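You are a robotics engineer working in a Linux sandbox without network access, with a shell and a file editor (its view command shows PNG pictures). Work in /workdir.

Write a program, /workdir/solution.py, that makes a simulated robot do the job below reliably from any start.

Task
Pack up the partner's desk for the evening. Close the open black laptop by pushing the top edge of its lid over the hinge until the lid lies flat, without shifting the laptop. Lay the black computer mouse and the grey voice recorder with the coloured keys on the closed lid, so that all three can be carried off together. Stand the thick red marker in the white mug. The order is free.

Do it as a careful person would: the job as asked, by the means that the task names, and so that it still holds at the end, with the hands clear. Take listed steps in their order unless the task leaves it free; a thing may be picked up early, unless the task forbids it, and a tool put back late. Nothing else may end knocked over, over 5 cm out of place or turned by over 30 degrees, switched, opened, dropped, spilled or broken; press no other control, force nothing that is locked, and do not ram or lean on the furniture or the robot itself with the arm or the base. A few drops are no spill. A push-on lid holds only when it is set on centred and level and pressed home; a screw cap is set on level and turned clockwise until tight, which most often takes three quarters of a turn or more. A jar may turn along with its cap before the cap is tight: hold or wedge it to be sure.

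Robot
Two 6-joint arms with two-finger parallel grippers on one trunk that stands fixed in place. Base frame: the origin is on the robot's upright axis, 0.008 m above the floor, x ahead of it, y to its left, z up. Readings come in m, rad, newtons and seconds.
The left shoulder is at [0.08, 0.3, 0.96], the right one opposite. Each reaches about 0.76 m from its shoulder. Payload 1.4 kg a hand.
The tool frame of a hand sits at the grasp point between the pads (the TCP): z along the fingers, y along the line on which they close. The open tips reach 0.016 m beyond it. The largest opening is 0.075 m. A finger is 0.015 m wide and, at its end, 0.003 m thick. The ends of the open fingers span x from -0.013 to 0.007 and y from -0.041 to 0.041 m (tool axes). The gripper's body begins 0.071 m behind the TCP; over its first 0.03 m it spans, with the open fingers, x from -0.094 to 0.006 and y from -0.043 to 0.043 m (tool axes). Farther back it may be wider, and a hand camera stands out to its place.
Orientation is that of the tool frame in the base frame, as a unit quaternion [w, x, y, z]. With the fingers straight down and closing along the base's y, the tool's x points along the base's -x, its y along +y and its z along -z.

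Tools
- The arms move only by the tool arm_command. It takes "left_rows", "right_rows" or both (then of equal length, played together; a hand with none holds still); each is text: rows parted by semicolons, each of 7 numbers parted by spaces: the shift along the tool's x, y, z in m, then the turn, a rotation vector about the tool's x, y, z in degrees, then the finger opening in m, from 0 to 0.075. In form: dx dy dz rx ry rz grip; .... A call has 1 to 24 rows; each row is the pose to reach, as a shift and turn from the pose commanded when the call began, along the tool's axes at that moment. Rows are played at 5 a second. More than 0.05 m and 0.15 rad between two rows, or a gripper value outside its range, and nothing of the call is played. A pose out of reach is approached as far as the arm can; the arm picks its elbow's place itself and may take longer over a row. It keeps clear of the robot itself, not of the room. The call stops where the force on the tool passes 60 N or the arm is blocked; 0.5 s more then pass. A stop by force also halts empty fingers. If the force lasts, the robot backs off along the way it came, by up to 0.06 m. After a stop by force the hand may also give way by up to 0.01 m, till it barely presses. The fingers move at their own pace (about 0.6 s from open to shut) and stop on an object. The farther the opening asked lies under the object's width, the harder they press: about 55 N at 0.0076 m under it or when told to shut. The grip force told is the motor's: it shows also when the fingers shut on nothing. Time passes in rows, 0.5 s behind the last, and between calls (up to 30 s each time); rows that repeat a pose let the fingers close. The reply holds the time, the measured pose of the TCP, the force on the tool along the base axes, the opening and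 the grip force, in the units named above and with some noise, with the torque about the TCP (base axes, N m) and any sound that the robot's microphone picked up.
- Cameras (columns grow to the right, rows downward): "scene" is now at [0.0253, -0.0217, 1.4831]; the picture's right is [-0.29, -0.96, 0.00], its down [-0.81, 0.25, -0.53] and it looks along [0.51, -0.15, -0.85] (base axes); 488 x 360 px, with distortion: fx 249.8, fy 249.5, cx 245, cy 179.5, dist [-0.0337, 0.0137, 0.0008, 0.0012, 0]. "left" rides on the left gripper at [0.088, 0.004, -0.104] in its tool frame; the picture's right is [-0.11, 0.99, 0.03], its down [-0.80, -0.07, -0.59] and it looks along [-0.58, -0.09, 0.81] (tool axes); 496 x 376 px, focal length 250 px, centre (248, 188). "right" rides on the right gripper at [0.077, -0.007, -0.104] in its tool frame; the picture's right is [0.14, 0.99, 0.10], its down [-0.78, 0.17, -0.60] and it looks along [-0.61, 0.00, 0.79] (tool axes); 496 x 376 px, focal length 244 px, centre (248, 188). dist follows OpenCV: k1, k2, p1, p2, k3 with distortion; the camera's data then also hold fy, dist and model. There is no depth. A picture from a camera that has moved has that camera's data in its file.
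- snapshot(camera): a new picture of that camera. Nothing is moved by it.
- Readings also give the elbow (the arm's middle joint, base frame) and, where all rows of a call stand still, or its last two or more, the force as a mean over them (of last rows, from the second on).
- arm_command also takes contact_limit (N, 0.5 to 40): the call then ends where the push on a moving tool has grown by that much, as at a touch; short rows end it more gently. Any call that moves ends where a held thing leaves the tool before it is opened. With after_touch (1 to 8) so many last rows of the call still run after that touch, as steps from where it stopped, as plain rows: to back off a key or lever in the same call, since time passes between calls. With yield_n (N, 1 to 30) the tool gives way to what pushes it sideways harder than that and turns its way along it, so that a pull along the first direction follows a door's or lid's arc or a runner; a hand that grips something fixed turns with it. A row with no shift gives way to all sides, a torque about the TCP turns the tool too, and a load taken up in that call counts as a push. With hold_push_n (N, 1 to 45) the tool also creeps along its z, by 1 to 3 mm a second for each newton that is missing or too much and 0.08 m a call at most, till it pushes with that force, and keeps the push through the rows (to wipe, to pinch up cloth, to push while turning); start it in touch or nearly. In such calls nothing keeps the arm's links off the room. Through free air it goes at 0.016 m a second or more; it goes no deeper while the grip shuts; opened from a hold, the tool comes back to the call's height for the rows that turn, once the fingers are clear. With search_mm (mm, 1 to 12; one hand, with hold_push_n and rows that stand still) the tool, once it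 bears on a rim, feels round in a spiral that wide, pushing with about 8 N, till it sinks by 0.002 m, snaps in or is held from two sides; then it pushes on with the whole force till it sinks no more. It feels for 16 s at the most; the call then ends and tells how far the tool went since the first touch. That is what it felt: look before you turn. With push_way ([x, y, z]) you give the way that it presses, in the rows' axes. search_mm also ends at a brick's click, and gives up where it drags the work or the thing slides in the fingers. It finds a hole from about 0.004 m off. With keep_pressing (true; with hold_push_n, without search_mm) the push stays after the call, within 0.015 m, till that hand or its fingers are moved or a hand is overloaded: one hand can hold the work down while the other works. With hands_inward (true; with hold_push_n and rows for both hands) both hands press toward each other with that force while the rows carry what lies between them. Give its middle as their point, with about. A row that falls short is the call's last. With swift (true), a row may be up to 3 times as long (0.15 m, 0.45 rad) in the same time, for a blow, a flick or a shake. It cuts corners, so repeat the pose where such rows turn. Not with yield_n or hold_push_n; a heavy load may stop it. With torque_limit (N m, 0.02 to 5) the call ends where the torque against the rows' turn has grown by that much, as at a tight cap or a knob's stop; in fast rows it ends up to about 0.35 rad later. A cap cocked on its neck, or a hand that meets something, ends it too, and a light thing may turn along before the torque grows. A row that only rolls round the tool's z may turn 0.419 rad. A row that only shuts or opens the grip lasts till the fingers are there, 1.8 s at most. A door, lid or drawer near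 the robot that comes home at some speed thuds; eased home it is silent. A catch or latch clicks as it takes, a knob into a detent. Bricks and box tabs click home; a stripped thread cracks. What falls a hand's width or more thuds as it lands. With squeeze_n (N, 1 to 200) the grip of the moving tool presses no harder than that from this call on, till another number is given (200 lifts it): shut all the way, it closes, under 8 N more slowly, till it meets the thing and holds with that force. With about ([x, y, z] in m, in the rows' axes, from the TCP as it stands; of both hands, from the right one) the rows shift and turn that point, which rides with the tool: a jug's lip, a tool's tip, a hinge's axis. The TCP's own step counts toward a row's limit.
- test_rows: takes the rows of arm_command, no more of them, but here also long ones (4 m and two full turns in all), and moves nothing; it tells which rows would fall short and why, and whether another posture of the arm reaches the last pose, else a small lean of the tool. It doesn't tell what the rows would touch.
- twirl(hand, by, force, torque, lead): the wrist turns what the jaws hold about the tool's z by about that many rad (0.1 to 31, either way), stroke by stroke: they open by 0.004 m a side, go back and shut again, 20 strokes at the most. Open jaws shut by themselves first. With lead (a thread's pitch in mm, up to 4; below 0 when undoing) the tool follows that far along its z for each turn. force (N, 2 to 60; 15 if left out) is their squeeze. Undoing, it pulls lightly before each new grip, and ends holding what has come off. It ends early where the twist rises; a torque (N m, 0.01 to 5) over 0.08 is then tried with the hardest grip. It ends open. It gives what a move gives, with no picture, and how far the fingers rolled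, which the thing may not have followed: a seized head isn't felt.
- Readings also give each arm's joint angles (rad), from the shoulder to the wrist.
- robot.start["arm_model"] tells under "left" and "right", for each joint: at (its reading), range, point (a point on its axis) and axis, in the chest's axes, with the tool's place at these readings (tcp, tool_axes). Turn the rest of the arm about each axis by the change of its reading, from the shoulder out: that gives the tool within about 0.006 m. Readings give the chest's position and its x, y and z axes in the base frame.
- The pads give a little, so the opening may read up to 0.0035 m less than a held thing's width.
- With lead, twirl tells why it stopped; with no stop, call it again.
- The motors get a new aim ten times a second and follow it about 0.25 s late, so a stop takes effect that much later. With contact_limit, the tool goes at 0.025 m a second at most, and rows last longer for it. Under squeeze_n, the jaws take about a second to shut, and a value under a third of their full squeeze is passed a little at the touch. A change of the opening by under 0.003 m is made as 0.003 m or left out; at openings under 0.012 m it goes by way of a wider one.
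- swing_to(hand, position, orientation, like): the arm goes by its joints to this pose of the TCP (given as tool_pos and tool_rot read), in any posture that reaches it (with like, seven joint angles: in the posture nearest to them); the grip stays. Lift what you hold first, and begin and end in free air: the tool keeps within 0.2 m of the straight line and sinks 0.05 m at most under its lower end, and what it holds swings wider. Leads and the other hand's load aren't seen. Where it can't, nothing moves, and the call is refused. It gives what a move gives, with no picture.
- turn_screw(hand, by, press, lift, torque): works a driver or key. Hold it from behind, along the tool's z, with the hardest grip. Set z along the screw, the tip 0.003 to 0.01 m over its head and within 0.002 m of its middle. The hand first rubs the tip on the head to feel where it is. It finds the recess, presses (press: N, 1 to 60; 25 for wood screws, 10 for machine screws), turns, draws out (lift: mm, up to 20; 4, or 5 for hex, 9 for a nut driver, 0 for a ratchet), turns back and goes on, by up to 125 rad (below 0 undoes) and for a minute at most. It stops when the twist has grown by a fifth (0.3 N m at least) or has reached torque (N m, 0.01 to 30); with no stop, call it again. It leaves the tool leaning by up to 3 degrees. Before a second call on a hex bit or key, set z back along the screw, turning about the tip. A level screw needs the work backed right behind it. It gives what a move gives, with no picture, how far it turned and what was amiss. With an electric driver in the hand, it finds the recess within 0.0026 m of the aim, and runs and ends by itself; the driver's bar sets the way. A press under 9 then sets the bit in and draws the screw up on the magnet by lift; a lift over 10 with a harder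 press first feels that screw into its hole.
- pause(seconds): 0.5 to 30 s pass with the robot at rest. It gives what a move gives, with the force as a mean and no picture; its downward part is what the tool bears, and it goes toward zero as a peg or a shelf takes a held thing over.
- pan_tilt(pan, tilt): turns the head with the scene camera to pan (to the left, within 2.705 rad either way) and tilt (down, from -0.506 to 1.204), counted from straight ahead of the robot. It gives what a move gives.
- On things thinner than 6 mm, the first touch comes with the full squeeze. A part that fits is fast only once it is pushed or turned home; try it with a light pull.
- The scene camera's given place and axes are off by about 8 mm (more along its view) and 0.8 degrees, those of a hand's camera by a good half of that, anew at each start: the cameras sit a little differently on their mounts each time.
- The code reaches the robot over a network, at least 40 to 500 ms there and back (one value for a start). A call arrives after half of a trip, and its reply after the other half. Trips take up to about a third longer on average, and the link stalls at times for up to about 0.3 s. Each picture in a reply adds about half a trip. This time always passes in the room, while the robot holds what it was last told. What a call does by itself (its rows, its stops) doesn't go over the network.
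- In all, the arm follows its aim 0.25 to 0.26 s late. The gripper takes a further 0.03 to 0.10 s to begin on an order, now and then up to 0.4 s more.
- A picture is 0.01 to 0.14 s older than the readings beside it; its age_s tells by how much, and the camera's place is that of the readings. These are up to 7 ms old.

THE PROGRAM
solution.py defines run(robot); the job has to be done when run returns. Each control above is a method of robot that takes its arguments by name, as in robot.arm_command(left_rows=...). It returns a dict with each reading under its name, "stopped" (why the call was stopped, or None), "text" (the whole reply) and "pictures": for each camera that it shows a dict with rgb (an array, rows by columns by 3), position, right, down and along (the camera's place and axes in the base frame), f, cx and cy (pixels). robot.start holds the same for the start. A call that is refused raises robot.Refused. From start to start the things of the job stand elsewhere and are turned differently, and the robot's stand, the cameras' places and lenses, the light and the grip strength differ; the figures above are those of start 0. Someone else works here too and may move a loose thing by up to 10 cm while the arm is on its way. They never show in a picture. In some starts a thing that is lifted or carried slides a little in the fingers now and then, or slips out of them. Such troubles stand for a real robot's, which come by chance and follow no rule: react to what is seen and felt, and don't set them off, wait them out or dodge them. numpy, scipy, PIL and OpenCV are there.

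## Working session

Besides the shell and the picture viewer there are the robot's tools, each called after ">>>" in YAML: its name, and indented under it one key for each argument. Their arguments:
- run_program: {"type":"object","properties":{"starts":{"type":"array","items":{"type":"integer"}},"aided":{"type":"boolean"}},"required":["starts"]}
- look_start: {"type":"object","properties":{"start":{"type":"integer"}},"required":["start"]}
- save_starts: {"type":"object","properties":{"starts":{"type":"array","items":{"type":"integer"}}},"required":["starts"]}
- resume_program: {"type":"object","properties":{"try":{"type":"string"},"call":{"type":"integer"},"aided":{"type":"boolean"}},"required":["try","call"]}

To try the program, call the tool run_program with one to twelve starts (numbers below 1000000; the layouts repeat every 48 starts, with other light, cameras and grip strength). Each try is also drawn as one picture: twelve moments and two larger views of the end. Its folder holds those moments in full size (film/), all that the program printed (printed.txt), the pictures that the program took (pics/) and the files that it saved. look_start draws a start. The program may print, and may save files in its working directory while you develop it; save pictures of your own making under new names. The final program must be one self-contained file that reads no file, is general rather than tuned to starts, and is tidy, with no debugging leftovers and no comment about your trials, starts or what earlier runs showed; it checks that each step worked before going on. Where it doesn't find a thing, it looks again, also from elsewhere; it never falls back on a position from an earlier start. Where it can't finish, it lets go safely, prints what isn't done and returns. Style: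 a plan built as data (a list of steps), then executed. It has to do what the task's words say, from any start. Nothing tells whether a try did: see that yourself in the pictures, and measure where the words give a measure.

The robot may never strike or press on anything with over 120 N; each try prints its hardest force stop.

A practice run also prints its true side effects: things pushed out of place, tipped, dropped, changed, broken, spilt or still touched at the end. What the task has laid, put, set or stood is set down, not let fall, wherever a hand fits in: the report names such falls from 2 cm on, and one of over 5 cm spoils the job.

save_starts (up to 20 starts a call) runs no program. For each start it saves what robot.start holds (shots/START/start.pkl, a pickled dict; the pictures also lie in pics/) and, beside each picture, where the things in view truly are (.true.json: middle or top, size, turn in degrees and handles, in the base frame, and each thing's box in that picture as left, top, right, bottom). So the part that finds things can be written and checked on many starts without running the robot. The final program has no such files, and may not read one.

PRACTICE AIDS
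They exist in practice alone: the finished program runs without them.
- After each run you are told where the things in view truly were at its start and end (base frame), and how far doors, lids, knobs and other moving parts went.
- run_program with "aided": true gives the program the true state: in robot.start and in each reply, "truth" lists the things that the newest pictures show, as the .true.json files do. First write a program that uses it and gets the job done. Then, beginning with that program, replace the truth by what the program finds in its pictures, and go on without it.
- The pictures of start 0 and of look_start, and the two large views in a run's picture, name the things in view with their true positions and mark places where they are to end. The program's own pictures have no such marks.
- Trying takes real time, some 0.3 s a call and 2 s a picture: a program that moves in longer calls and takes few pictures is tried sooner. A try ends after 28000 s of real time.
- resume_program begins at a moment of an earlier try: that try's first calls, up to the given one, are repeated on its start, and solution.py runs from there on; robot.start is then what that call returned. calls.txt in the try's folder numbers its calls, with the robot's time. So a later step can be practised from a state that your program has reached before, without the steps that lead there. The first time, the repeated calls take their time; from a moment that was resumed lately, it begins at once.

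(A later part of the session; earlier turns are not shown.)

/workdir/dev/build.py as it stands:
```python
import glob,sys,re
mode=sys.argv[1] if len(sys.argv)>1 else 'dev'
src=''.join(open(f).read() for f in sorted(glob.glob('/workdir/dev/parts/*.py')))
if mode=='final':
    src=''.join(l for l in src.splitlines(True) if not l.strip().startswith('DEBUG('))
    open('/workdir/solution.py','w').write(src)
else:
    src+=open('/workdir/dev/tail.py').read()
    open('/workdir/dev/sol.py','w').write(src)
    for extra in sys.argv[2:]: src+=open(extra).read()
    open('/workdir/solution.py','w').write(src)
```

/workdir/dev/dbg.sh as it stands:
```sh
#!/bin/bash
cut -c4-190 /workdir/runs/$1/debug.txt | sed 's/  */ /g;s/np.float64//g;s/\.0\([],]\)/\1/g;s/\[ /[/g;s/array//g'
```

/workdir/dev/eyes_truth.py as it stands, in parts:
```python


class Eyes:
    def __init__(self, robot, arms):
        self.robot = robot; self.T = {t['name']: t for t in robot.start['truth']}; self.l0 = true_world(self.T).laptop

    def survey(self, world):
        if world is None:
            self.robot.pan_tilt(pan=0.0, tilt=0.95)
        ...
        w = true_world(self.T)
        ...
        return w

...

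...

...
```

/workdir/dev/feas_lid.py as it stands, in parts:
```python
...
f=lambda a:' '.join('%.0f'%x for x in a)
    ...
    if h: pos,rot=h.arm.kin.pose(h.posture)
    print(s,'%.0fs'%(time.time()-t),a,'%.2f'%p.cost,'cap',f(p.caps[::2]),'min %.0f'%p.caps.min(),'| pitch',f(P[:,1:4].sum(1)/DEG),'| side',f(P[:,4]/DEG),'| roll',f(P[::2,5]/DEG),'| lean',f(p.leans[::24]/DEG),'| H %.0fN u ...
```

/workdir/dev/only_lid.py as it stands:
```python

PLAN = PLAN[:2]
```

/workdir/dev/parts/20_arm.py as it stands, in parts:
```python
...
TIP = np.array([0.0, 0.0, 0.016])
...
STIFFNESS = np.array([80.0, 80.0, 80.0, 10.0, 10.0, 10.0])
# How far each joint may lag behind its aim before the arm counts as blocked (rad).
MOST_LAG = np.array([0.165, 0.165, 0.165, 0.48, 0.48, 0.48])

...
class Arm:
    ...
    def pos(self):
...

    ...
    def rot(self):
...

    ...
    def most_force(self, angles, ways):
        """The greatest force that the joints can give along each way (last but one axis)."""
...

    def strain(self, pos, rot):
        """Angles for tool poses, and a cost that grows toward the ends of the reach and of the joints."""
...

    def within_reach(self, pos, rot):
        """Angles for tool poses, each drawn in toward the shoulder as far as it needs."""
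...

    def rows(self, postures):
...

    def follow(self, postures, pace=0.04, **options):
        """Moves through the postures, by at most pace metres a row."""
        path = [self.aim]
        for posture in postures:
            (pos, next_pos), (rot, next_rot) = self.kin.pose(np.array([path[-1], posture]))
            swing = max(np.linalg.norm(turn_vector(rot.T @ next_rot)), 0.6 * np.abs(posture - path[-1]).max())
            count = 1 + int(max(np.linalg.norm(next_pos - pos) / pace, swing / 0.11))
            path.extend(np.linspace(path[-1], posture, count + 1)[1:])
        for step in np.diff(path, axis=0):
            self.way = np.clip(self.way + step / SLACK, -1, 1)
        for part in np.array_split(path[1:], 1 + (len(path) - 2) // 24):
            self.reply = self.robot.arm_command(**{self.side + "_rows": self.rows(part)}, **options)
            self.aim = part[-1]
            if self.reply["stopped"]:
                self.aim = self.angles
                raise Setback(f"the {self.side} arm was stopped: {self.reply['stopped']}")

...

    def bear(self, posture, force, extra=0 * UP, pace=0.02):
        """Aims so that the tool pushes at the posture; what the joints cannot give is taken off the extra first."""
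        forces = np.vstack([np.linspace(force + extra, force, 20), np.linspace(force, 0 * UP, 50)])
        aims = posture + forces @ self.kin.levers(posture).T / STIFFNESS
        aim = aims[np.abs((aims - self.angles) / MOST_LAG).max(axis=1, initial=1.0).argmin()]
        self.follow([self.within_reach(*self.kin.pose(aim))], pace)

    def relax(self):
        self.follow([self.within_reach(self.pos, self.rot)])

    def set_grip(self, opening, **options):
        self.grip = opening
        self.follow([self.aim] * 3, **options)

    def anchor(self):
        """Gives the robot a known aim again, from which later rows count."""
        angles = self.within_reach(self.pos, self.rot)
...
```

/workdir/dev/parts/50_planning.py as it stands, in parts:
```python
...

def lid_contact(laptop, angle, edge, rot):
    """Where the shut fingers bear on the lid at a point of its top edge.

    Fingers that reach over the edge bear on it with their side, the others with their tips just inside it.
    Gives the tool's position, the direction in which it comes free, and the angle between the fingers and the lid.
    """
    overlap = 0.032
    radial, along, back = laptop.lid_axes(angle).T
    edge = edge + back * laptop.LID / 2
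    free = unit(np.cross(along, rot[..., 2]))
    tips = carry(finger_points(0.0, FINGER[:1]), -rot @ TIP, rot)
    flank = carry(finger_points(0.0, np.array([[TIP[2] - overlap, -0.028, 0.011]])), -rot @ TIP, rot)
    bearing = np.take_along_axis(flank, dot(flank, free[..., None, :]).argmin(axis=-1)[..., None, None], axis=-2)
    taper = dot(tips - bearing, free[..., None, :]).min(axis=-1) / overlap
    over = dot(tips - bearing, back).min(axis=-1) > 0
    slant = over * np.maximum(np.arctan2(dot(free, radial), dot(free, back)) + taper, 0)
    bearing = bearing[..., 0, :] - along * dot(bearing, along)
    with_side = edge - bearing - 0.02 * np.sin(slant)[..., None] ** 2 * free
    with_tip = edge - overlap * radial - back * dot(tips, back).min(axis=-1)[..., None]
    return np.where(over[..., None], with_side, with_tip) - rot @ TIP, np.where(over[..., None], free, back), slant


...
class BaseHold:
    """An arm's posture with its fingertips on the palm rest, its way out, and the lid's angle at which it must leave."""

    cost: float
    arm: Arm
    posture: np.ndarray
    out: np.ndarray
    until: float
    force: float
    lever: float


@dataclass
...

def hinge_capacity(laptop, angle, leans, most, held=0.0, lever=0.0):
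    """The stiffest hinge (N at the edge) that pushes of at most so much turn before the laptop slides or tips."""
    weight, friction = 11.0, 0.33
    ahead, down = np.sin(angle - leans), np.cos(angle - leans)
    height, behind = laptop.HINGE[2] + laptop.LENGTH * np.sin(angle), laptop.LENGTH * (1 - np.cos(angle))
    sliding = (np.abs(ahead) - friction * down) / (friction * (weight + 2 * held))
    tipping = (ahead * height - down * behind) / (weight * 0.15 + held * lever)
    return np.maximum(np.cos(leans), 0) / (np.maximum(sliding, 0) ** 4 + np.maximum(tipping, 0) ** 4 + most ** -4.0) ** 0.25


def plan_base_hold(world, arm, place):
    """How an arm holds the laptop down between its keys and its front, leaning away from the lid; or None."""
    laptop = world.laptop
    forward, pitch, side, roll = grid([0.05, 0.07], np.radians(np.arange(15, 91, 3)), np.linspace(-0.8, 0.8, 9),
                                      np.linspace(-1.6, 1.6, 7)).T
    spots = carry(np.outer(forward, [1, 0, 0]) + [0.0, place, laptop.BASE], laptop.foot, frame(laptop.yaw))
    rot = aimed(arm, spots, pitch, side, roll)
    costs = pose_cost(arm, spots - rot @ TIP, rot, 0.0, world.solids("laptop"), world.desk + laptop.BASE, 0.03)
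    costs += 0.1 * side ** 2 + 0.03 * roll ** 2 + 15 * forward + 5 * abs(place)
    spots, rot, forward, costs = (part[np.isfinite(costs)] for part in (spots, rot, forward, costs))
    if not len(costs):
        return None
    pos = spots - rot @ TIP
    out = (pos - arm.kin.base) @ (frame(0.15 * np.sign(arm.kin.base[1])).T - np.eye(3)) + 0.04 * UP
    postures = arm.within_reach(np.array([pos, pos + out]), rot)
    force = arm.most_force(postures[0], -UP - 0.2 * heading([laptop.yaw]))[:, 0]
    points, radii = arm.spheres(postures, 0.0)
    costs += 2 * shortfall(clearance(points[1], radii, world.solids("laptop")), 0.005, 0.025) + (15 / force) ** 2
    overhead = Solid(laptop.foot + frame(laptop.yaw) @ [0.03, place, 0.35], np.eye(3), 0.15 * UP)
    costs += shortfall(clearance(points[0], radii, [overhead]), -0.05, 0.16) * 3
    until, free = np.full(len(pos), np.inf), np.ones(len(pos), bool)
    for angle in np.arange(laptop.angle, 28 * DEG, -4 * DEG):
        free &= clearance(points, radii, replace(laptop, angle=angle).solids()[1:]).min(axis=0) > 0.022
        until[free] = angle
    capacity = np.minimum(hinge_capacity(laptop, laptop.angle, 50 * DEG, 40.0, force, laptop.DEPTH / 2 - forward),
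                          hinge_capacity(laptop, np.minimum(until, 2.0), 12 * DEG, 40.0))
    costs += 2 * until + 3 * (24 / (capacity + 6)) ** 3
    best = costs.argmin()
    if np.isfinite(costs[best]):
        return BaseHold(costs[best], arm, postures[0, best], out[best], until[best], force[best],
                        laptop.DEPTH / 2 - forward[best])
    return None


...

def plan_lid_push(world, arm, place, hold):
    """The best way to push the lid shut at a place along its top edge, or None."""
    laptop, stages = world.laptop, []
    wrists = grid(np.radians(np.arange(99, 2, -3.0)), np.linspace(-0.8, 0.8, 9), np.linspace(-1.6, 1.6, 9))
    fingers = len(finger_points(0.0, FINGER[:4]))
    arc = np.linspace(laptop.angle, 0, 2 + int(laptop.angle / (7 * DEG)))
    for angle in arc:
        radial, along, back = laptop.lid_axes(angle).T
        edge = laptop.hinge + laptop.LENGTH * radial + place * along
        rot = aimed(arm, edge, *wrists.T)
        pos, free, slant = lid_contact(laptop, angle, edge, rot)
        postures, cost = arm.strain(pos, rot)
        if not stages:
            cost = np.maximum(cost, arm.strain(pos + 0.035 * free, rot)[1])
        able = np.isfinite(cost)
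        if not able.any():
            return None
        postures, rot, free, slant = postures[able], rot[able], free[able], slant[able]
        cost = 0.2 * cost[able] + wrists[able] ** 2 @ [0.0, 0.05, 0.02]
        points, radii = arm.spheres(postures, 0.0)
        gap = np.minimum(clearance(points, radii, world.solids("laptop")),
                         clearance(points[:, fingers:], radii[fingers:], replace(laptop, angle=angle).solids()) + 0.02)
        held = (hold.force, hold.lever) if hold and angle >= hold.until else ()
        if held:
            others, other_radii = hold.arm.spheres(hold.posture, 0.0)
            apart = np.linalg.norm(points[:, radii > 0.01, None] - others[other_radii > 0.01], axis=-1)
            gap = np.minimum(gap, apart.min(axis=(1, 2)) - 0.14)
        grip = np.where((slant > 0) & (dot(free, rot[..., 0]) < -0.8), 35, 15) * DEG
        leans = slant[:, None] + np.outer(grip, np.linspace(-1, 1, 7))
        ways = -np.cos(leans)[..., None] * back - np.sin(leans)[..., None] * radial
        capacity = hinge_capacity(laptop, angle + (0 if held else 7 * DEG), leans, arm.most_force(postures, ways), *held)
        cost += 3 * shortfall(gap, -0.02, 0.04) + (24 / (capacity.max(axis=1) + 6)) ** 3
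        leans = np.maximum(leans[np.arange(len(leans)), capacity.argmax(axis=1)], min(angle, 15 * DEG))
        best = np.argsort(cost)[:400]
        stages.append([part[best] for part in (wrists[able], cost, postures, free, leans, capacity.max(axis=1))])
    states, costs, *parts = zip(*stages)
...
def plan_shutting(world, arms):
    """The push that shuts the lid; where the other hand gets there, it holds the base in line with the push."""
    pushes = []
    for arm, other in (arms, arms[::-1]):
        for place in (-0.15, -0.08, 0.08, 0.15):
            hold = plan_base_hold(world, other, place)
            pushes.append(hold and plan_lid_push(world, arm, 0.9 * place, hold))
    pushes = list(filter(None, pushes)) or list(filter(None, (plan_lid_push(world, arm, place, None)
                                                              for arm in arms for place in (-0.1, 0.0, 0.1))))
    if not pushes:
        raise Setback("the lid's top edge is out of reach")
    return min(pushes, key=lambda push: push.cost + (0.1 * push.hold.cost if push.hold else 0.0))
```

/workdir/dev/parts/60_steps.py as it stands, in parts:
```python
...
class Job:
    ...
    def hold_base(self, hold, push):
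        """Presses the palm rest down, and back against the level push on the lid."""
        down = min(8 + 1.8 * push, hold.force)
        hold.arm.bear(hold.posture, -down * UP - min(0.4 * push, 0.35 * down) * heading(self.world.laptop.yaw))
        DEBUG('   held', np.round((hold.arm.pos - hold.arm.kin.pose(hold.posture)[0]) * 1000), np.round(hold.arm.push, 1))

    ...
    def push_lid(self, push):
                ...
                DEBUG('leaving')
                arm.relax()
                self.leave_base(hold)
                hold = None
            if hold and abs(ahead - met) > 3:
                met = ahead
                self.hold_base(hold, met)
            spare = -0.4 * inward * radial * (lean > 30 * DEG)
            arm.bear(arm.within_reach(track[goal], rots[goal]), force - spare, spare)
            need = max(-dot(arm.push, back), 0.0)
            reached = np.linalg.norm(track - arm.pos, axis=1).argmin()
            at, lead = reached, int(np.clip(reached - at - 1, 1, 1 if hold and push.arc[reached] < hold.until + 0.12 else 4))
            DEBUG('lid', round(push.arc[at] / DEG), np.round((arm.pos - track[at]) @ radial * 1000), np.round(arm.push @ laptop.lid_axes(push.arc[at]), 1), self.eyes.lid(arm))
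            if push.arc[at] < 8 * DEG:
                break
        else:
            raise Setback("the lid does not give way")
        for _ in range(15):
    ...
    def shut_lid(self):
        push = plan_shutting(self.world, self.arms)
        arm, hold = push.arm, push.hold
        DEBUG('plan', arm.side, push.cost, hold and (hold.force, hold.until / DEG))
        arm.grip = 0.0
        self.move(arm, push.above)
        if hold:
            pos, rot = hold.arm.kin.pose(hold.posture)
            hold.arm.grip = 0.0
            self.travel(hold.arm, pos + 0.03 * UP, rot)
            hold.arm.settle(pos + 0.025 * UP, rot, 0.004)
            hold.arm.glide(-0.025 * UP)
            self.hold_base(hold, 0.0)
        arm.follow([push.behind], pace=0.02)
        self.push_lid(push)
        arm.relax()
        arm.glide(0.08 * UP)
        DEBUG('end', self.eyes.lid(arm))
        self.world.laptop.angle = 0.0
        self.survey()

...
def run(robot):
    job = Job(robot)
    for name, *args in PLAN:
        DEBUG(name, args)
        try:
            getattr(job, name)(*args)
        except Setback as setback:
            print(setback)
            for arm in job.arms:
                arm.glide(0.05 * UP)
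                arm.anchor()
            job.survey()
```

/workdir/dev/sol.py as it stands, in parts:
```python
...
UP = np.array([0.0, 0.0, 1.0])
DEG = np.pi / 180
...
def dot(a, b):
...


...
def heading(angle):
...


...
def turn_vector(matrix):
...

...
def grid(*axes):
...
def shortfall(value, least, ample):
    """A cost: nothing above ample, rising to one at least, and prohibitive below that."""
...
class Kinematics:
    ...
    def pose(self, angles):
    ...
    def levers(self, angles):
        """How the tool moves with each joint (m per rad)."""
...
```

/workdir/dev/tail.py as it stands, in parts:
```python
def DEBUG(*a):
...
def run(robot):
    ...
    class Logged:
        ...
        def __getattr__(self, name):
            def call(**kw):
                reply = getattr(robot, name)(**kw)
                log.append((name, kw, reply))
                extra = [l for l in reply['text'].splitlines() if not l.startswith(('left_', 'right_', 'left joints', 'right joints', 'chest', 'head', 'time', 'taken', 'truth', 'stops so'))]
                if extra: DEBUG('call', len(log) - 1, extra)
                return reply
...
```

>>> run_program:
  starts: [7]
  aided: true

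```text
start 7: the program ran to its end; ended at 9 s after 8 calls; force stops 0; side effects: none; picture: runs/012_start7/film.png
truly, at the start (base frame, m): partner laptop lid middle [0.476, -0.271, 0.885], turned to 105.0 degrees (shut 0.0, open 105.0); computer mouse middle [0.591, 0.054, 0.767], turned -90.0 degrees; partner laptop middle [0.49, -0.119, 0.755], turned 175.0 degrees; voice recorder middle [0.408, 0.135, 0.758], turned 91.0 degrees; marker middle [0.416, 0.276, 0.756], turned 173.0 degrees; mug middle [0.549, 0.222, 0.795], turned 63.0 degrees; voice recorder record key middle [0.412, 0.135, 0.771], slid to -0.0 (shut 0.0, open 0.002); voice recorder stop key middle [0.434, 0.135, 0.771], slid to -0.0 (shut 0.0, open 0.002); voice recorder play key middle [0.456, 0.135, 0.771], slid to -0.0 (shut 0.0, open 0.002); partner laptop power key middle [0.332, -0.202, 0.762], slid to -0.0 (shut 0.0, open 0.002); partner laptop print key middle [0.337, -0.149, 0.762], slid to -0.0 (shut 0.0, open 0.002); summons sheet middle [0.777, 0.434, 0.748], its own corners [[0.626, 0.535, 0.748], [0.632, 0.325, 0.748], [0.928, 0.333, 0.748], [0.923, 0.543, 0.747]], 100% lying open
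truly, at the end (base frame, m): partner laptop lid middle [0.476, -0.271, 0.885], turned to 105.0 degrees (shut 0.0, open 105.0); computer mouse middle [0.591, 0.054, 0.767], turned -90.0 degrees; partner laptop middle [0.49, -0.119, 0.755], turned 175.0 degrees; voice recorder middle [0.408, 0.135, 0.758], turned 91.0 degrees; marker middle [0.416, 0.276, 0.756], turned 173.0 degrees; mug middle [0.549, 0.222, 0.795], turned 63.0 degrees; partner laptop power key middle [0.332, -0.202, 0.762], slid to -0.0 (shut 0.0, open 0.002); partner laptop print key middle [0.337, -0.149, 0.762], slid to -0.0 (shut 0.0, open 0.002); voice recorder record key middle [0.412, 0.135, 0.771], slid to -0.0 (shut 0.0, open 0.002); voice recorder stop key middle [0.434, 0.135, 0.771], slid to -0.0 (shut 0.0, open 0.002); voice recorder play key middle [0.456, 0.135, 0.771], slid to -0.0 (shut 0.0, open 0.002)
truly, parts that move: partner laptop lid turns from 0 (shut) to 105 (open) degrees: 105 at the start, 105 to 105 on the way, 105 at the end; voice recorder record key slides from 0 (shut) to 2 (open) mm: -0 at the start, -0 to -0 on the way, -0 at the end; voice recorder stop key slides from 0 (shut) to 2 (open) mm: -0 at the start, -0 to -0 on the way, -0 at the end; voice recorder play key slides from 0 (shut) to 2 (open) mm: -0 at the start, -0 to -0 on the way, -0 at the end; partner laptop power key slides from 0 (shut) to 2 (open) mm: -0 at the start, -0 to -0 on the way, -0 at the end; partner laptop print key slides from 0 (shut) to 2 (open) mm: -0 at the start, -0 to -0 on the way, -0 at the end
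 last):
  File "solution.py", line 1027, in run
    _run(Logged())
    ~~~~^^^^^^^^^^
  File "solution.py", line 991, in run
    getattr(job, name)(*args)
    ~~~~~~~~~~~~~~~~~~^^^^^^^
  File "solution.py", line 1082, in fric
    arm.follow([arm.within_reach(pos + 0.08 * UP, rot)])
    ~~~~~~~~~~^^^^^^^^^^^^^^^^^^^^^^^^^^^^^^^^^^^^^^^^^^
  File "solution.py", line 259, in follow
    self.reply = self.robot.arm_command(**{self.side + "_rows": self.rows(part)}, **options)
                 ~~~~~~~~~~~~~~~~~~~~~~^^^^^^^^^^^^^^^^^^^^^^^^^^^^^^^^^^^^^^^^^^^^^^^^^^^^^
  File "solution.py", line 1016, in call
    reply = getattr(robot, name)(**kw)
           ~~~~~~~~~~~~^^
Refused: row 9 steps farther than a row can; nothing moved
```

```bash
cd /workdir/dev && ./dbg.sh $(ls ../runs | tail -1)
```

```text
 clear_view []
 fric []
st):
ile "solution.py", line 1027, in run
 _run(Logged())
 ~~~~^^^^^^^^^^
ile "solution.py", line 991, in run
 getattr(job, name)(*args)
 ~~~~~~~~~~~~~~~~~~^^^^^^^
ile "solution.py", line 1082, in fric
 arm.follow([arm.within_reach(pos + 0.08 * UP, rot)])
 ~~~~~~~~~~^^^^^^^^^^^^^^^^^^^^^^^^^^^^^^^^^^^^^^^^^^
ile "solution.py", line 259, in follow
 self.reply = self.robot.arm_command(**{self.side + "_rows": self.rows(part)}, **options)
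 ~~~~~~~~~~~~~~~~~~~~~~^^^^^^^^^^^^^^^^^^^^^^^^^^^^^^^^^^^^^^^^^^^^^^^^^^^^^
ile "solution.py", line 1016, in call
 reply = getattr(robot, name)(**kw)
 ~~~~~~~~~~~~^^
used: row 9 steps farther than a row can; nothing moved
```

```bash
cd /workdir/dev && python3 - <<'E'
p='parts/20_arm.py'; s=open(p).read()
old=s[s.index("            (pos, next_pos), (rot, next_rot)"):s.index("            path.extend(np.linspace(path[-1], posture, count + 1)[1:])")]
new='''            pos, rot = self.kin.pose(np.linspace(path[-1], posture, 9))
            shift = 8 * np.linalg.norm(np.diff(pos, axis=0), axis=1).max()
            swing = 8 * np.linalg.norm(turn_vector(np.swapaxes(rot[:-1], 1, 2) @ rot[1:]), axis=1).max()
            count = 1 + int(max(shift / pace, swing / 0.11, np.abs(posture - path[-1]).max() / 0.18))
'''
s=s.replace(old,new); open(p,'w').write(s)
E
python3 build.py dev truth.py eyes_truth.py exp_fric.py
```

```text
(no output)
```

>>> run_program:
  starts: [7]
  aided: true

```text
start 7: the program ran to its end; ended at 144 s after 108 calls; force stops 0; side effects: partner laptop was pushed out of place; picture: runs/013_start7/film.png
truly, at the start (base frame, m): partner laptop lid middle [0.476, -0.271, 0.885], turned to 105.0 degrees (shut 0.0, open 105.0); computer mouse middle [0.591, 0.054, 0.767], turned -90.0 degrees; partner laptop middle [0.49, -0.119, 0.755], turned 175.0 degrees; voice recorder middle [0.408, 0.135, 0.758], turned 91.0 degrees; marker middle [0.416, 0.276, 0.756], turned 173.0 degrees; mug middle [0.549, 0.222, 0.795], turned 63.0 degrees; voice recorder record key middle [0.412, 0.135, 0.771], slid to -0.0 (shut 0.0, open 0.002); voice recorder stop key middle [0.434, 0.135, 0.771], slid to -0.0 (shut 0.0, open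 0.002); voice recorder play key middle [0.456, 0.135, 0.771], slid to -0.0 (shut 0.0, open 0.002); partner laptop power key middle [0.332, -0.202, 0.762], slid to -0.0 (shut 0.0, open 0.002); partner laptop print key middle [0.337, -0.149, 0.762], slid to -0.0 (shut 0.0, open 0.002); summons sheet middle [0.777, 0.434, 0.748], its own corners [[0.626, 0.535, 0.748], [0.632, 0.325, 0.748], [0.928, 0.333, 0.748], [0.923, 0.543, 0.747]], 100% lying open
truly, at the end (base frame, m): partner laptop lid middle [0.478, -0.347, 0.885], turned to 105.1 degrees (shut 0.0, open 105.0); computer mouse middle [0.591, 0.054, 0.767], turned -90.0 degrees; partner laptop middle [0.461, -0.195, 0.755], turned -173.0 degrees; voice recorder middle [0.408, 0.135, 0.758], turned 91.0 degrees; marker middle [0.416, 0.276, 0.756], turned 173.0 degrees; mug middle [0.549, 0.222, 0.795], turned 63.0 degrees; voice recorder play key middle [0.456, 0.135, 0.771], slid to -0.0 (shut 0.0, open 0.002); voice recorder stop key middle [0.434, 0.135, 0.771], slid to -0.0 (shut 0.0, open 0.002); voice recorder record key middle [0.412, 0.135, 0.771], slid to -0.0 (shut 0.0, open 0.002); partner laptop print key middle [0.317, -0.255, 0.762], slid to -0.0 (shut 0.0, open 0.002); partner laptop power key middle [0.323, -0.308, 0.762], slid to -0.0 (shut 0.0, open 0.002); costs sheet middle [0.764, -0.218, 0.748], its own corners [[0.814, -0.143, 0.747], [0.709, -0.146, 0.748], [0.713, -0.294, 0.748], [0.818, -0.291, 0.748]], 100% lying open; court diary middle [0.837, 0.141, 0.788], turned -92.0 degrees; paper stack middle [0.865, 0.134, 0.761], turned -92.0 degrees
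truly, parts that move: partner laptop lid turns from 0 (shut) to 105 (open) degrees: 105 at the start, 105 to 105.1 on the way, 105.1 at the end; voice recorder record key slides from 0 (shut) to 2 (open) mm: -0 at the start, -0 to -0 on the way, -0 at the end; voice recorder stop key slides from 0 (shut) to 2 (open) mm: -0 at the start, -0 to -0 on the way, -0 at the end; voice recorder play key slides from 0 (shut) to 2 (open) mm: -0 at the start, -0 to -0 on the way, -0 at the end; partner laptop power key slides from 0 (shut) to 2 (open) mm: -0 at the start, -0 to -0 on the way, -0 at the end; partner laptop print key slides from 0 (shut) to 2 (open) mm: -0 at the start, -0 to -0 on the way, -0 at the end
```

```bash
cd /workdir/dev && ./dbg.sh $(ls ../runs | tail -1)
```

```text
 clear_view []
 fric []
 90 0 6(0):2.4/18 6(0):5.0/17 7(0):8.2/17 6(0):11.1/17 9(0):13.7/17 57(36):10.4/14
 75 0 -1(0):5.0/19 -0(0):6.2/15 2(0):10.3/18 24(18):12.0/18
 60 0 5(0):3.6/16 6(0):6.4/16 7(0):9.3/16 9(0):12.2/16 35(20):12.2/15
 50 0 2(0):3.7/16 4(0):6.5/16 5(0):9.3/16 7(0):12.2/16 52(36):9.0/14
 60 10 5(0):3.5/16 6(0):6.3/16 7(0):9.2/16 9(0):12.0/16 13(2):14.4/16 74(55):9.6/13
 60 20 4(0):3.5/15 5(0):6.3/16 7(0):9.2/15 9(0):12.0/15 52(36):9.2/12
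 60 35 5(0):3.5/16 6(0):6.4/17 7(0):9.2/17 8(0):12.1/17 29(18):12.6/17
 75 90 3(0):3.5/14 5(0):6.2/14 6(0):9.1/14 8(0):11.8/14 48(26):9.1/11
 60 90 4(0):3.2/17 6(0):6.0/17 7(0):8.8/17 8(0):11.6/17 16(6):13.7/18
 40 90 4(0):2.9/13 6(0):5.6/13 7(0):8.4/13 8(0):11.2/13 65(8):6.0/14
```

```bash
cd /workdir/dev && python3 - <<'E'
p='parts/20_arm.py'; s=open(p).read()
s=s.replace("MOST_LAG = np.array([0.165, 0.165, 0.165, 0.48, 0.48, 0.48])","MOST_LAG = np.array([0.15, 0.15, 0.15, 0.44, 0.44, 0.44])")
old=s[s.index("    def bear("):s.index("    def relax(")]
new='''    def bear(self, posture, force, extra=0 * UP, pace=0.02):
        """Aims so that the tool pushes at the posture; what the arm cannot give is taken off the extra first."""
        forces = np.vstack([np.linspace(force + extra, force, 10), np.linspace(force, 0 * UP, 50)])
        lags = forces @ self.kin.levers(posture).T / STIFFNESS
        for lag in lags[np.abs(lags / MOST_LAG).max(axis=1) <= 1][::5]:
            aim = self.within_reach(*self.kin.pose(posture + lag))
            if self.may_aim(aim):
                self.follow([aim], pace)
                return

    def may_aim(self, posture):
        reply = self.robot.test_rows(**{self.side + "_rows": self.rows(posture[None])})
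        DEBUG('test', {k: v for k, v in reply.items() if k not in ('truth', 'pictures')}) if 'short' in reply['text'] or not hasattr(self, 'told') else 0; self.told = 1
        return "would meet" not in reply["text"]

'''
s=s.replace(old,new); open(p,'w').write(s)

p='parts/50_planning.py'; s=open(p).read()
s=s.replace("    overlap = 0.032\n","    overlap = 0.038\n").replace("np.array([[TIP[2] - overlap, -0.028, 0.011]])","np.array([[TIP[2] - overlap, -0.034, 0.013]])")
s=s.replace('''def lid_contact(''','''def padded(free, rot):
    """Whether shut fingers touch a surface with their pads, which grip, or with their smooth shells."""
    return (np.abs(dot(free, rot[..., 1])) < 0.48) & (dot(free, rot[..., 0]) < 0.4)


def lid_contact(''')
s=s.replace("    force: float\n    lever: float\n","    force: float\n    lever: float\n    grip: float\n")
s=s.replace("most, held=0.0, lever=0.0):","most, held=0.0, lever=0.0, grip=0.0):").replace("(friction * (weight + 2 * held))","(friction * (weight + held) + grip * held)")
s=s.replace("grid([0.05, 0.07], np.radians","grid([0.055, 0.075], np.radians")
s=s.replace("    force = arm.most_force(postures[0], -UP - 0.2 * heading([laptop.yaw]))[:, 0]\n","    force = 0.9 * arm.most_force(postures[0], -UP - 0.4 * heading([laptop.yaw]))[:, 0]\n    grip = np.where(padded(UP, rot), 0.65, 0.25)\n")
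s=s.replace("40.0, force, laptop.DEPTH / 2 - forward),\n                          hinge_capacity(laptop, np.minimum(until, 2.0), 12 * DEG, 40.0))","40.0, force, laptop.DEPTH / 2 - forward, grip),\n                          hinge_capacity(laptop, np.minimum(until, 2.0), 20 * DEG, 40.0))")
s=s.replace("                        laptop.DEPTH / 2 - forward[best])","                        laptop.DEPTH / 2 - forward[best], grip[best])")
s=s.replace("    costs += 2 * until + 3 * (24 / (capacity + 6)) ** 3","    costs += 2 * until + 3 * (24 / (capacity + 6)) ** 3 - grip")
s=s.replace("(hold.force, hold.lever) if hold","(hold.force, hold.lever, hold.grip) if hold")
s=s.replace("np.where((slant > 0) & (dot(free, rot[..., 0]) < -0.8), 35, 15) * DEG","np.where(padded(free, rot), 35, 15) * DEG")
s=s.replace("        if not stages:\n            cost = np.maximum(cost, arm.strain(pos + 0.035 * free, rot)[1])\n","        if not stages:\n            cost = np.maximum(cost, arm.strain(pos + 0.035 * free, rot)[1])\n        cost += 10 * shortfall(np.linalg.norm(np.cross(along, rot[..., 2]), axis=-1), 0.6, 0.9)\n")
s=s.replace("for place in (-0.15, -0.08, 0.08, 0.15):","for place in (-0.135, -0.08, 0.08, 0.135):").replace("0.9 * place, hold","place, hold")
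open(p,'w').write(s)

p='parts/60_steps.py'; s=open(p).read()
s=s.replace('''        down = min(8 + 1.8 * push, hold.force)
        hold.arm.bear(hold.posture, -down * UP - min(0.4 * push, 0.35 * down) * heading(self.world.laptop.yaw))
        DEBUG('   held', np.round((hold.arm.pos - hold.arm.kin.pose(hold.posture)[0]) * 1000), np.round(hold.arm.push, 1))''','''        down = min(8 + 1.5 * push, hold.force)
        hold.arm.bear(hold.posture, -down * UP - min(0.6 * push, hold.grip * down) * heading(self.world.laptop.yaw))
        DEBUG('   held', np.round((hold.arm.pos - hold.arm.kin.pose(hold.posture)[0]) * 1000), np.round(hold.arm.push, 1))''')
s=s.replace("            arm.bear(arm.within_reach(track[goal], rots[goal]), force - spare, spare)\n","            astray = np.clip(arm.pos - track[at], -0.012, 0.012)\n            arm.bear(arm.within_reach(track[goal] + astray, rots[goal]), force - spare, spare)\n")
s=s.replace('''            print(setback)
            for arm in job.arms:
''','''            print(setback)
            for arm in sorted(job.arms, key=lambda arm: -arm.pos[2]):
                arm.relax()
''')
s=s.replace("hold and (hold.force, hold.until / DEG))","hold and np.round([hold.force, hold.until / DEG, hold.grip], 2))")
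open(p,'w').write(s)
s=open('feas_lid.py').read()
s=s.replace("'| H %.0fN until %.0f'%(h.force,h.until/DEG)","'| H %.0fN until %.0f g%.2f'%(h.force,h.until/DEG,h.grip)").replace("'cap',f(p.caps[::2]),","")
open('feas_lid.py','w').write(s)
s=open('tail.py').read()
s=s.replace("if extra: DEBUG","if extra and name != 'test_rows': DEBUG")
open('tail.py','w').write(s)
E
python3 build.py dev truth.py eyes_truth.py only_lid.py; (python3 feas_lid.py $(seq 0 17) > /tmp/a.txt & python3 feas_lid.py $(seq 18 35) > /tmp/b.txt; wait; cat /tmp/a.txt /tmp/b.txt)
```

```text
0 4s r 0.32 min 19 | pitch 81 80 78 78 74 70 | side -12 -33 -35 -35 -36 -36 | roll 44 41 40 | lean 49 35 35 19 20 12 | H 24N until 37 g0.65 [0.075 0.135] 61
1 5s r 0.31 min 20 | pitch 72 65 57 57 54 54 | side -35 -35 -37 -37 -38 -38 | roll 45 42 41 | lean 35 35 23 15 15 6 | H 33N until 37 g0.65 [0.075 0.135] 61
2 1s r 1.69 min 7 | pitch 15 15 15 20 27 31 | side 11 12 12 12 12 12 | roll -46 -46 -45 | lean 35 35 35 29 15 6 | H 14N until 73 g0.25 [0.055 0.135] 30
3 4s r 0.64 min 15 | pitch 33 56 73 88 84 82 | side -23 -23 -23 -23 -23 -23 | roll 23 22 21 | lean 39 28 35 15 20 32 | H 22N until 45 g0.65 [ 0.055 -0.135] 57
4 5s r 0.93 min 12 | pitch 18 37 57 64 62 71 | side 21 33 33 33 33 10 | roll -1 -48 -50 | lean 52 43 26 20 15 33 | H 22N until 45 g0.25 [ 0.075 -0.08 ] 48
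5 4s r 0.57 min 16 | pitch 35 57 73 84 84 84 | side 44 44 26 -0 -0 -0 | roll -2 -3 -4 | lean 48 39 24 25 15 33 | H 23N until 46 g0.65 [ 0.075 -0.08 ] 55
6 4s r 0.28 min 22 | pitch 78 81 85 93 90 81 | side -0 -0 -23 -23 -23 -24 | roll 44 42 40 | lean 48 41 27 19 20 12 | H 23N until 37 g0.65 [0.075 0.135] 61
7 6s r 0.28 min 21 | pitch 85 85 84 72 63 63 | side -12 -12 -0 -1 -2 -2 | roll -26 -28 -26 | lean 51 38 33 15 20 12 | H 29N until 37 g0.65 [0.075 0.135] 61
8 3s l 1.54 min 6 | pitch 3 21 40 56 42 48 | side 1 2 2 1 -9 -9 | roll -23 40 48 | lean 72 30 22 18 16 14 | H 25N until 41 g0.25 [ 0.075 -0.135] 48
9 4s r 0.39 min 21 | pitch 78 79 72 64 60 60 | side -12 -12 -1 -1 -2 -2 | roll -25 -26 -26 | lean 52 37 26 15 20 12 | H 26N until 37 g0.65 [0.075 0.135] 61
10 4s r 0.25 min 23 | pitch 84 84 85 94 91 84 | side -0 -0 -12 -23 -23 -24 | roll 44 42 40 | lean 56 39 27 19 20 12 | H 27N until 37 g0.65 [0.075 0.135] 61
11 5s r 0.32 min 21 | pitch 85 85 82 72 63 63 | side -12 -12 -1 -1 -2 -2 | roll -26 -27 -26 | lean 51 37 32 15 20 12 | H 26N until 37 g0.65 [0.075 0.135] 61
12 4s r 0.33 min 22 | pitch 69 73 82 90 84 77 | side -23 -24 -23 -23 -24 -24 | roll 45 42 41 | lean 43 35 27 15 20 12 | H 25N until 37 g0.65 [0.055 0.135] 61
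13 3s r 0.29 min 21 | pitch 75 82 86 91 72 72 | side -12 -23 -23 -23 -25 -25 | roll 44 41 40 | lean 47 35 27 15 15 6 | H 22N until 37 g0.65 [0.075 0.135] 61
14 4s r 0.36 min 20 | pitch 81 82 81 72 66 66 | side -12 -12 -1 -1 -2 -2 | roll -25 -27 -26 | lean 50 36 31 15 20 12 | H 24N until 37 g0.65 [0.075 0.135] 61
15 2s r 0.93 min 12 | pitch 12 12 12 14 22 31 | side 11 12 12 12 12 12 | roll -46 -46 -46 | lean 35 35 23 19 15 6 | H 15N until 45 g0.25 [0.055 0.135] 35
16 5s r 0.93 min 12 | pitch 18 37 52 70 71 67 | side 10 10 10 -12 -12 -13 | roll -1 -25 -25 | lean 54 28 24 15 20 35 | H 26N until 41 g0.65 [ 0.075 -0.135] 59
17 5s r 0.34 min 20 | pitch 81 83 83 84 66 66 | side -34 -35 -35 -35 -37 -37 | roll 45 42 40 | lean 35 35 23 15 15 6 | H 24N until 37 g0.65 [0.055 0.135] 61
18 2s r 0.37 min 19 | pitch 69 62 59 67 69 69 | side 11 10 9 -8 -25 -25 | roll -2 -4 -6 | lean 48 45 24 15 20 12 | H 19N until 37 g0.65 [0.075 0.135] 50
19 2s r 4.50 min 3 | pitch 68 81 46 42 42 43 | side 22 46 -1 -1 -1 -1 | roll -1 -1 -1 | lean 33 59 35 29 15 6 NOHOLD None None
20 2s r 0.59 min 19 | pitch 72 72 66 55 48 48 | side -1 -1 10 -1 -2 -2 | roll -2 -2 -2 | lean 50 38 24 15 20 12 | H 18N until 41 g0.65 [0.075 0.135] 50
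21 3s r 0.55 min 17 | pitch 38 61 70 84 79 74 | side 32 33 14 -18 -24 -24 | roll -2 -26 -27 | lean 46 38 27 15 20 15 | H 22N until 45 g0.65 [0.075 0.135] 61
22 5s r 0.36 min 20 | pitch 69 73 75 84 82 77 | side -23 -23 -24 -23 -24 -24 | roll 45 42 41 | lean 43 35 27 15 20 12 | H 29N until 37 g0.65 [0.075 0.135] 61
23 6s r 0.29 min 21 | pitch 88 88 88 71 70 70 | side -12 -12 -12 -13 -13 -13 | roll -26 -27 -27 | lean 50 38 23 15 20 12 | H 33N until 37 g0.65 [0.075 0.135] 61
24 6s r 0.28 min 21 | pitch 88 88 85 72 63 63 | side -12 -12 -0 -1 -2 -2 | roll -26 -28 -27 | lean 49 38 34 15 20 12 | H 31N until 37 g0.65 [0.075 0.135] 61
25 7s r 0.36 min 21 | pitch 18 18 18 26 31 40 | side -0 0 1 1 1 0 | roll -23 -23 -23 | lean 35 35 23 15 15 6 | H 27N until 40 g0.65 [0.055 0.135] 67
26 5s r 0.81 min 13 | pitch 21 37 55 66 67 67 | side 10 10 -1 -12 -13 -13 | roll -1 -2 -3 | lean 50 26 23 19 15 33 | H 27N until 43 g0.65 [ 0.075 -0.135] 45
27 5s r 0.32 min 20 | pitch 82 82 81 72 63 63 | side -12 -12 -1 -1 -2 -2 | roll -26 -28 -26 | lean 50 36 31 15 20 12 | H 25N until 37 g0.65 [0.075 0.135] 61
28 4s r 0.36 min 21 | pitch 82 82 76 68 66 66 | side -12 -12 -1 -1 -1 -1 | roll -26 -27 -26 | lean 51 36 26 15 15 6 | H 25N until 36 g0.65 [0.075 0.135] 61
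29 3s r 0.27 min 22 | pitch 84 84 85 94 87 84 | side -0 -10 -20 -23 -23 -24 | roll 44 42 40 | lean 57 37 35 19 20 12 | H 22N until 37 g0.65 [0.075 0.135] 61
30 4s r 0.39 min 20 | pitch 79 79 84 71 60 55 | side -12 -12 -12 -13 -14 -15 | roll -48 -50 -50 | lean 48 41 24 15 20 12 | H 24N until 37 g0.65 [0.055 0.135] 61
31 2s r 0.62 min 19 | pitch 63 63 58 57 53 54 | side -1 -2 -2 -2 -2 -2 | roll -48 -48 -48 | lean 48 36 17 19 15 6 | H 21N until 41 g0.65 [0.055 0.135] 61
32 5s r 0.55 min 14 | pitch 38 66 79 84 77 77 | side 45 45 34 11 11 11 | roll -1 -2 -3 | lean 45 43 27 15 21 23 | H 23N until 36 g0.25 [ 0.075 -0.135] 45
33 2s r 1.17 min 12 | pitch 66 72 40 31 27 34 | side -11 -11 0 0 1 0 | roll -23 -23 -23 | lean 52 39 27 35 20 12 | H 14N until 61 g0.25 [0.075 0.135] 35
34 3s r 0.41 min 19 | pitch 66 70 65 67 66 61 | side -12 -13 -13 -13 -14 -14 | roll -48 -50 -51 | lean 50 41 23 15 20 12 | H 22N until 37 g0.65 [0.075 0.135] 61
35 5s r 0.31 min 21 | pitch 85 85 82 72 63 63 | side -12 -12 -1 -1 -2 -2 | roll -26 -27 -26 | lean 47 39 32 15 20 12 | H 27N until 37 g0.65 [0.075 0.135] 61
```

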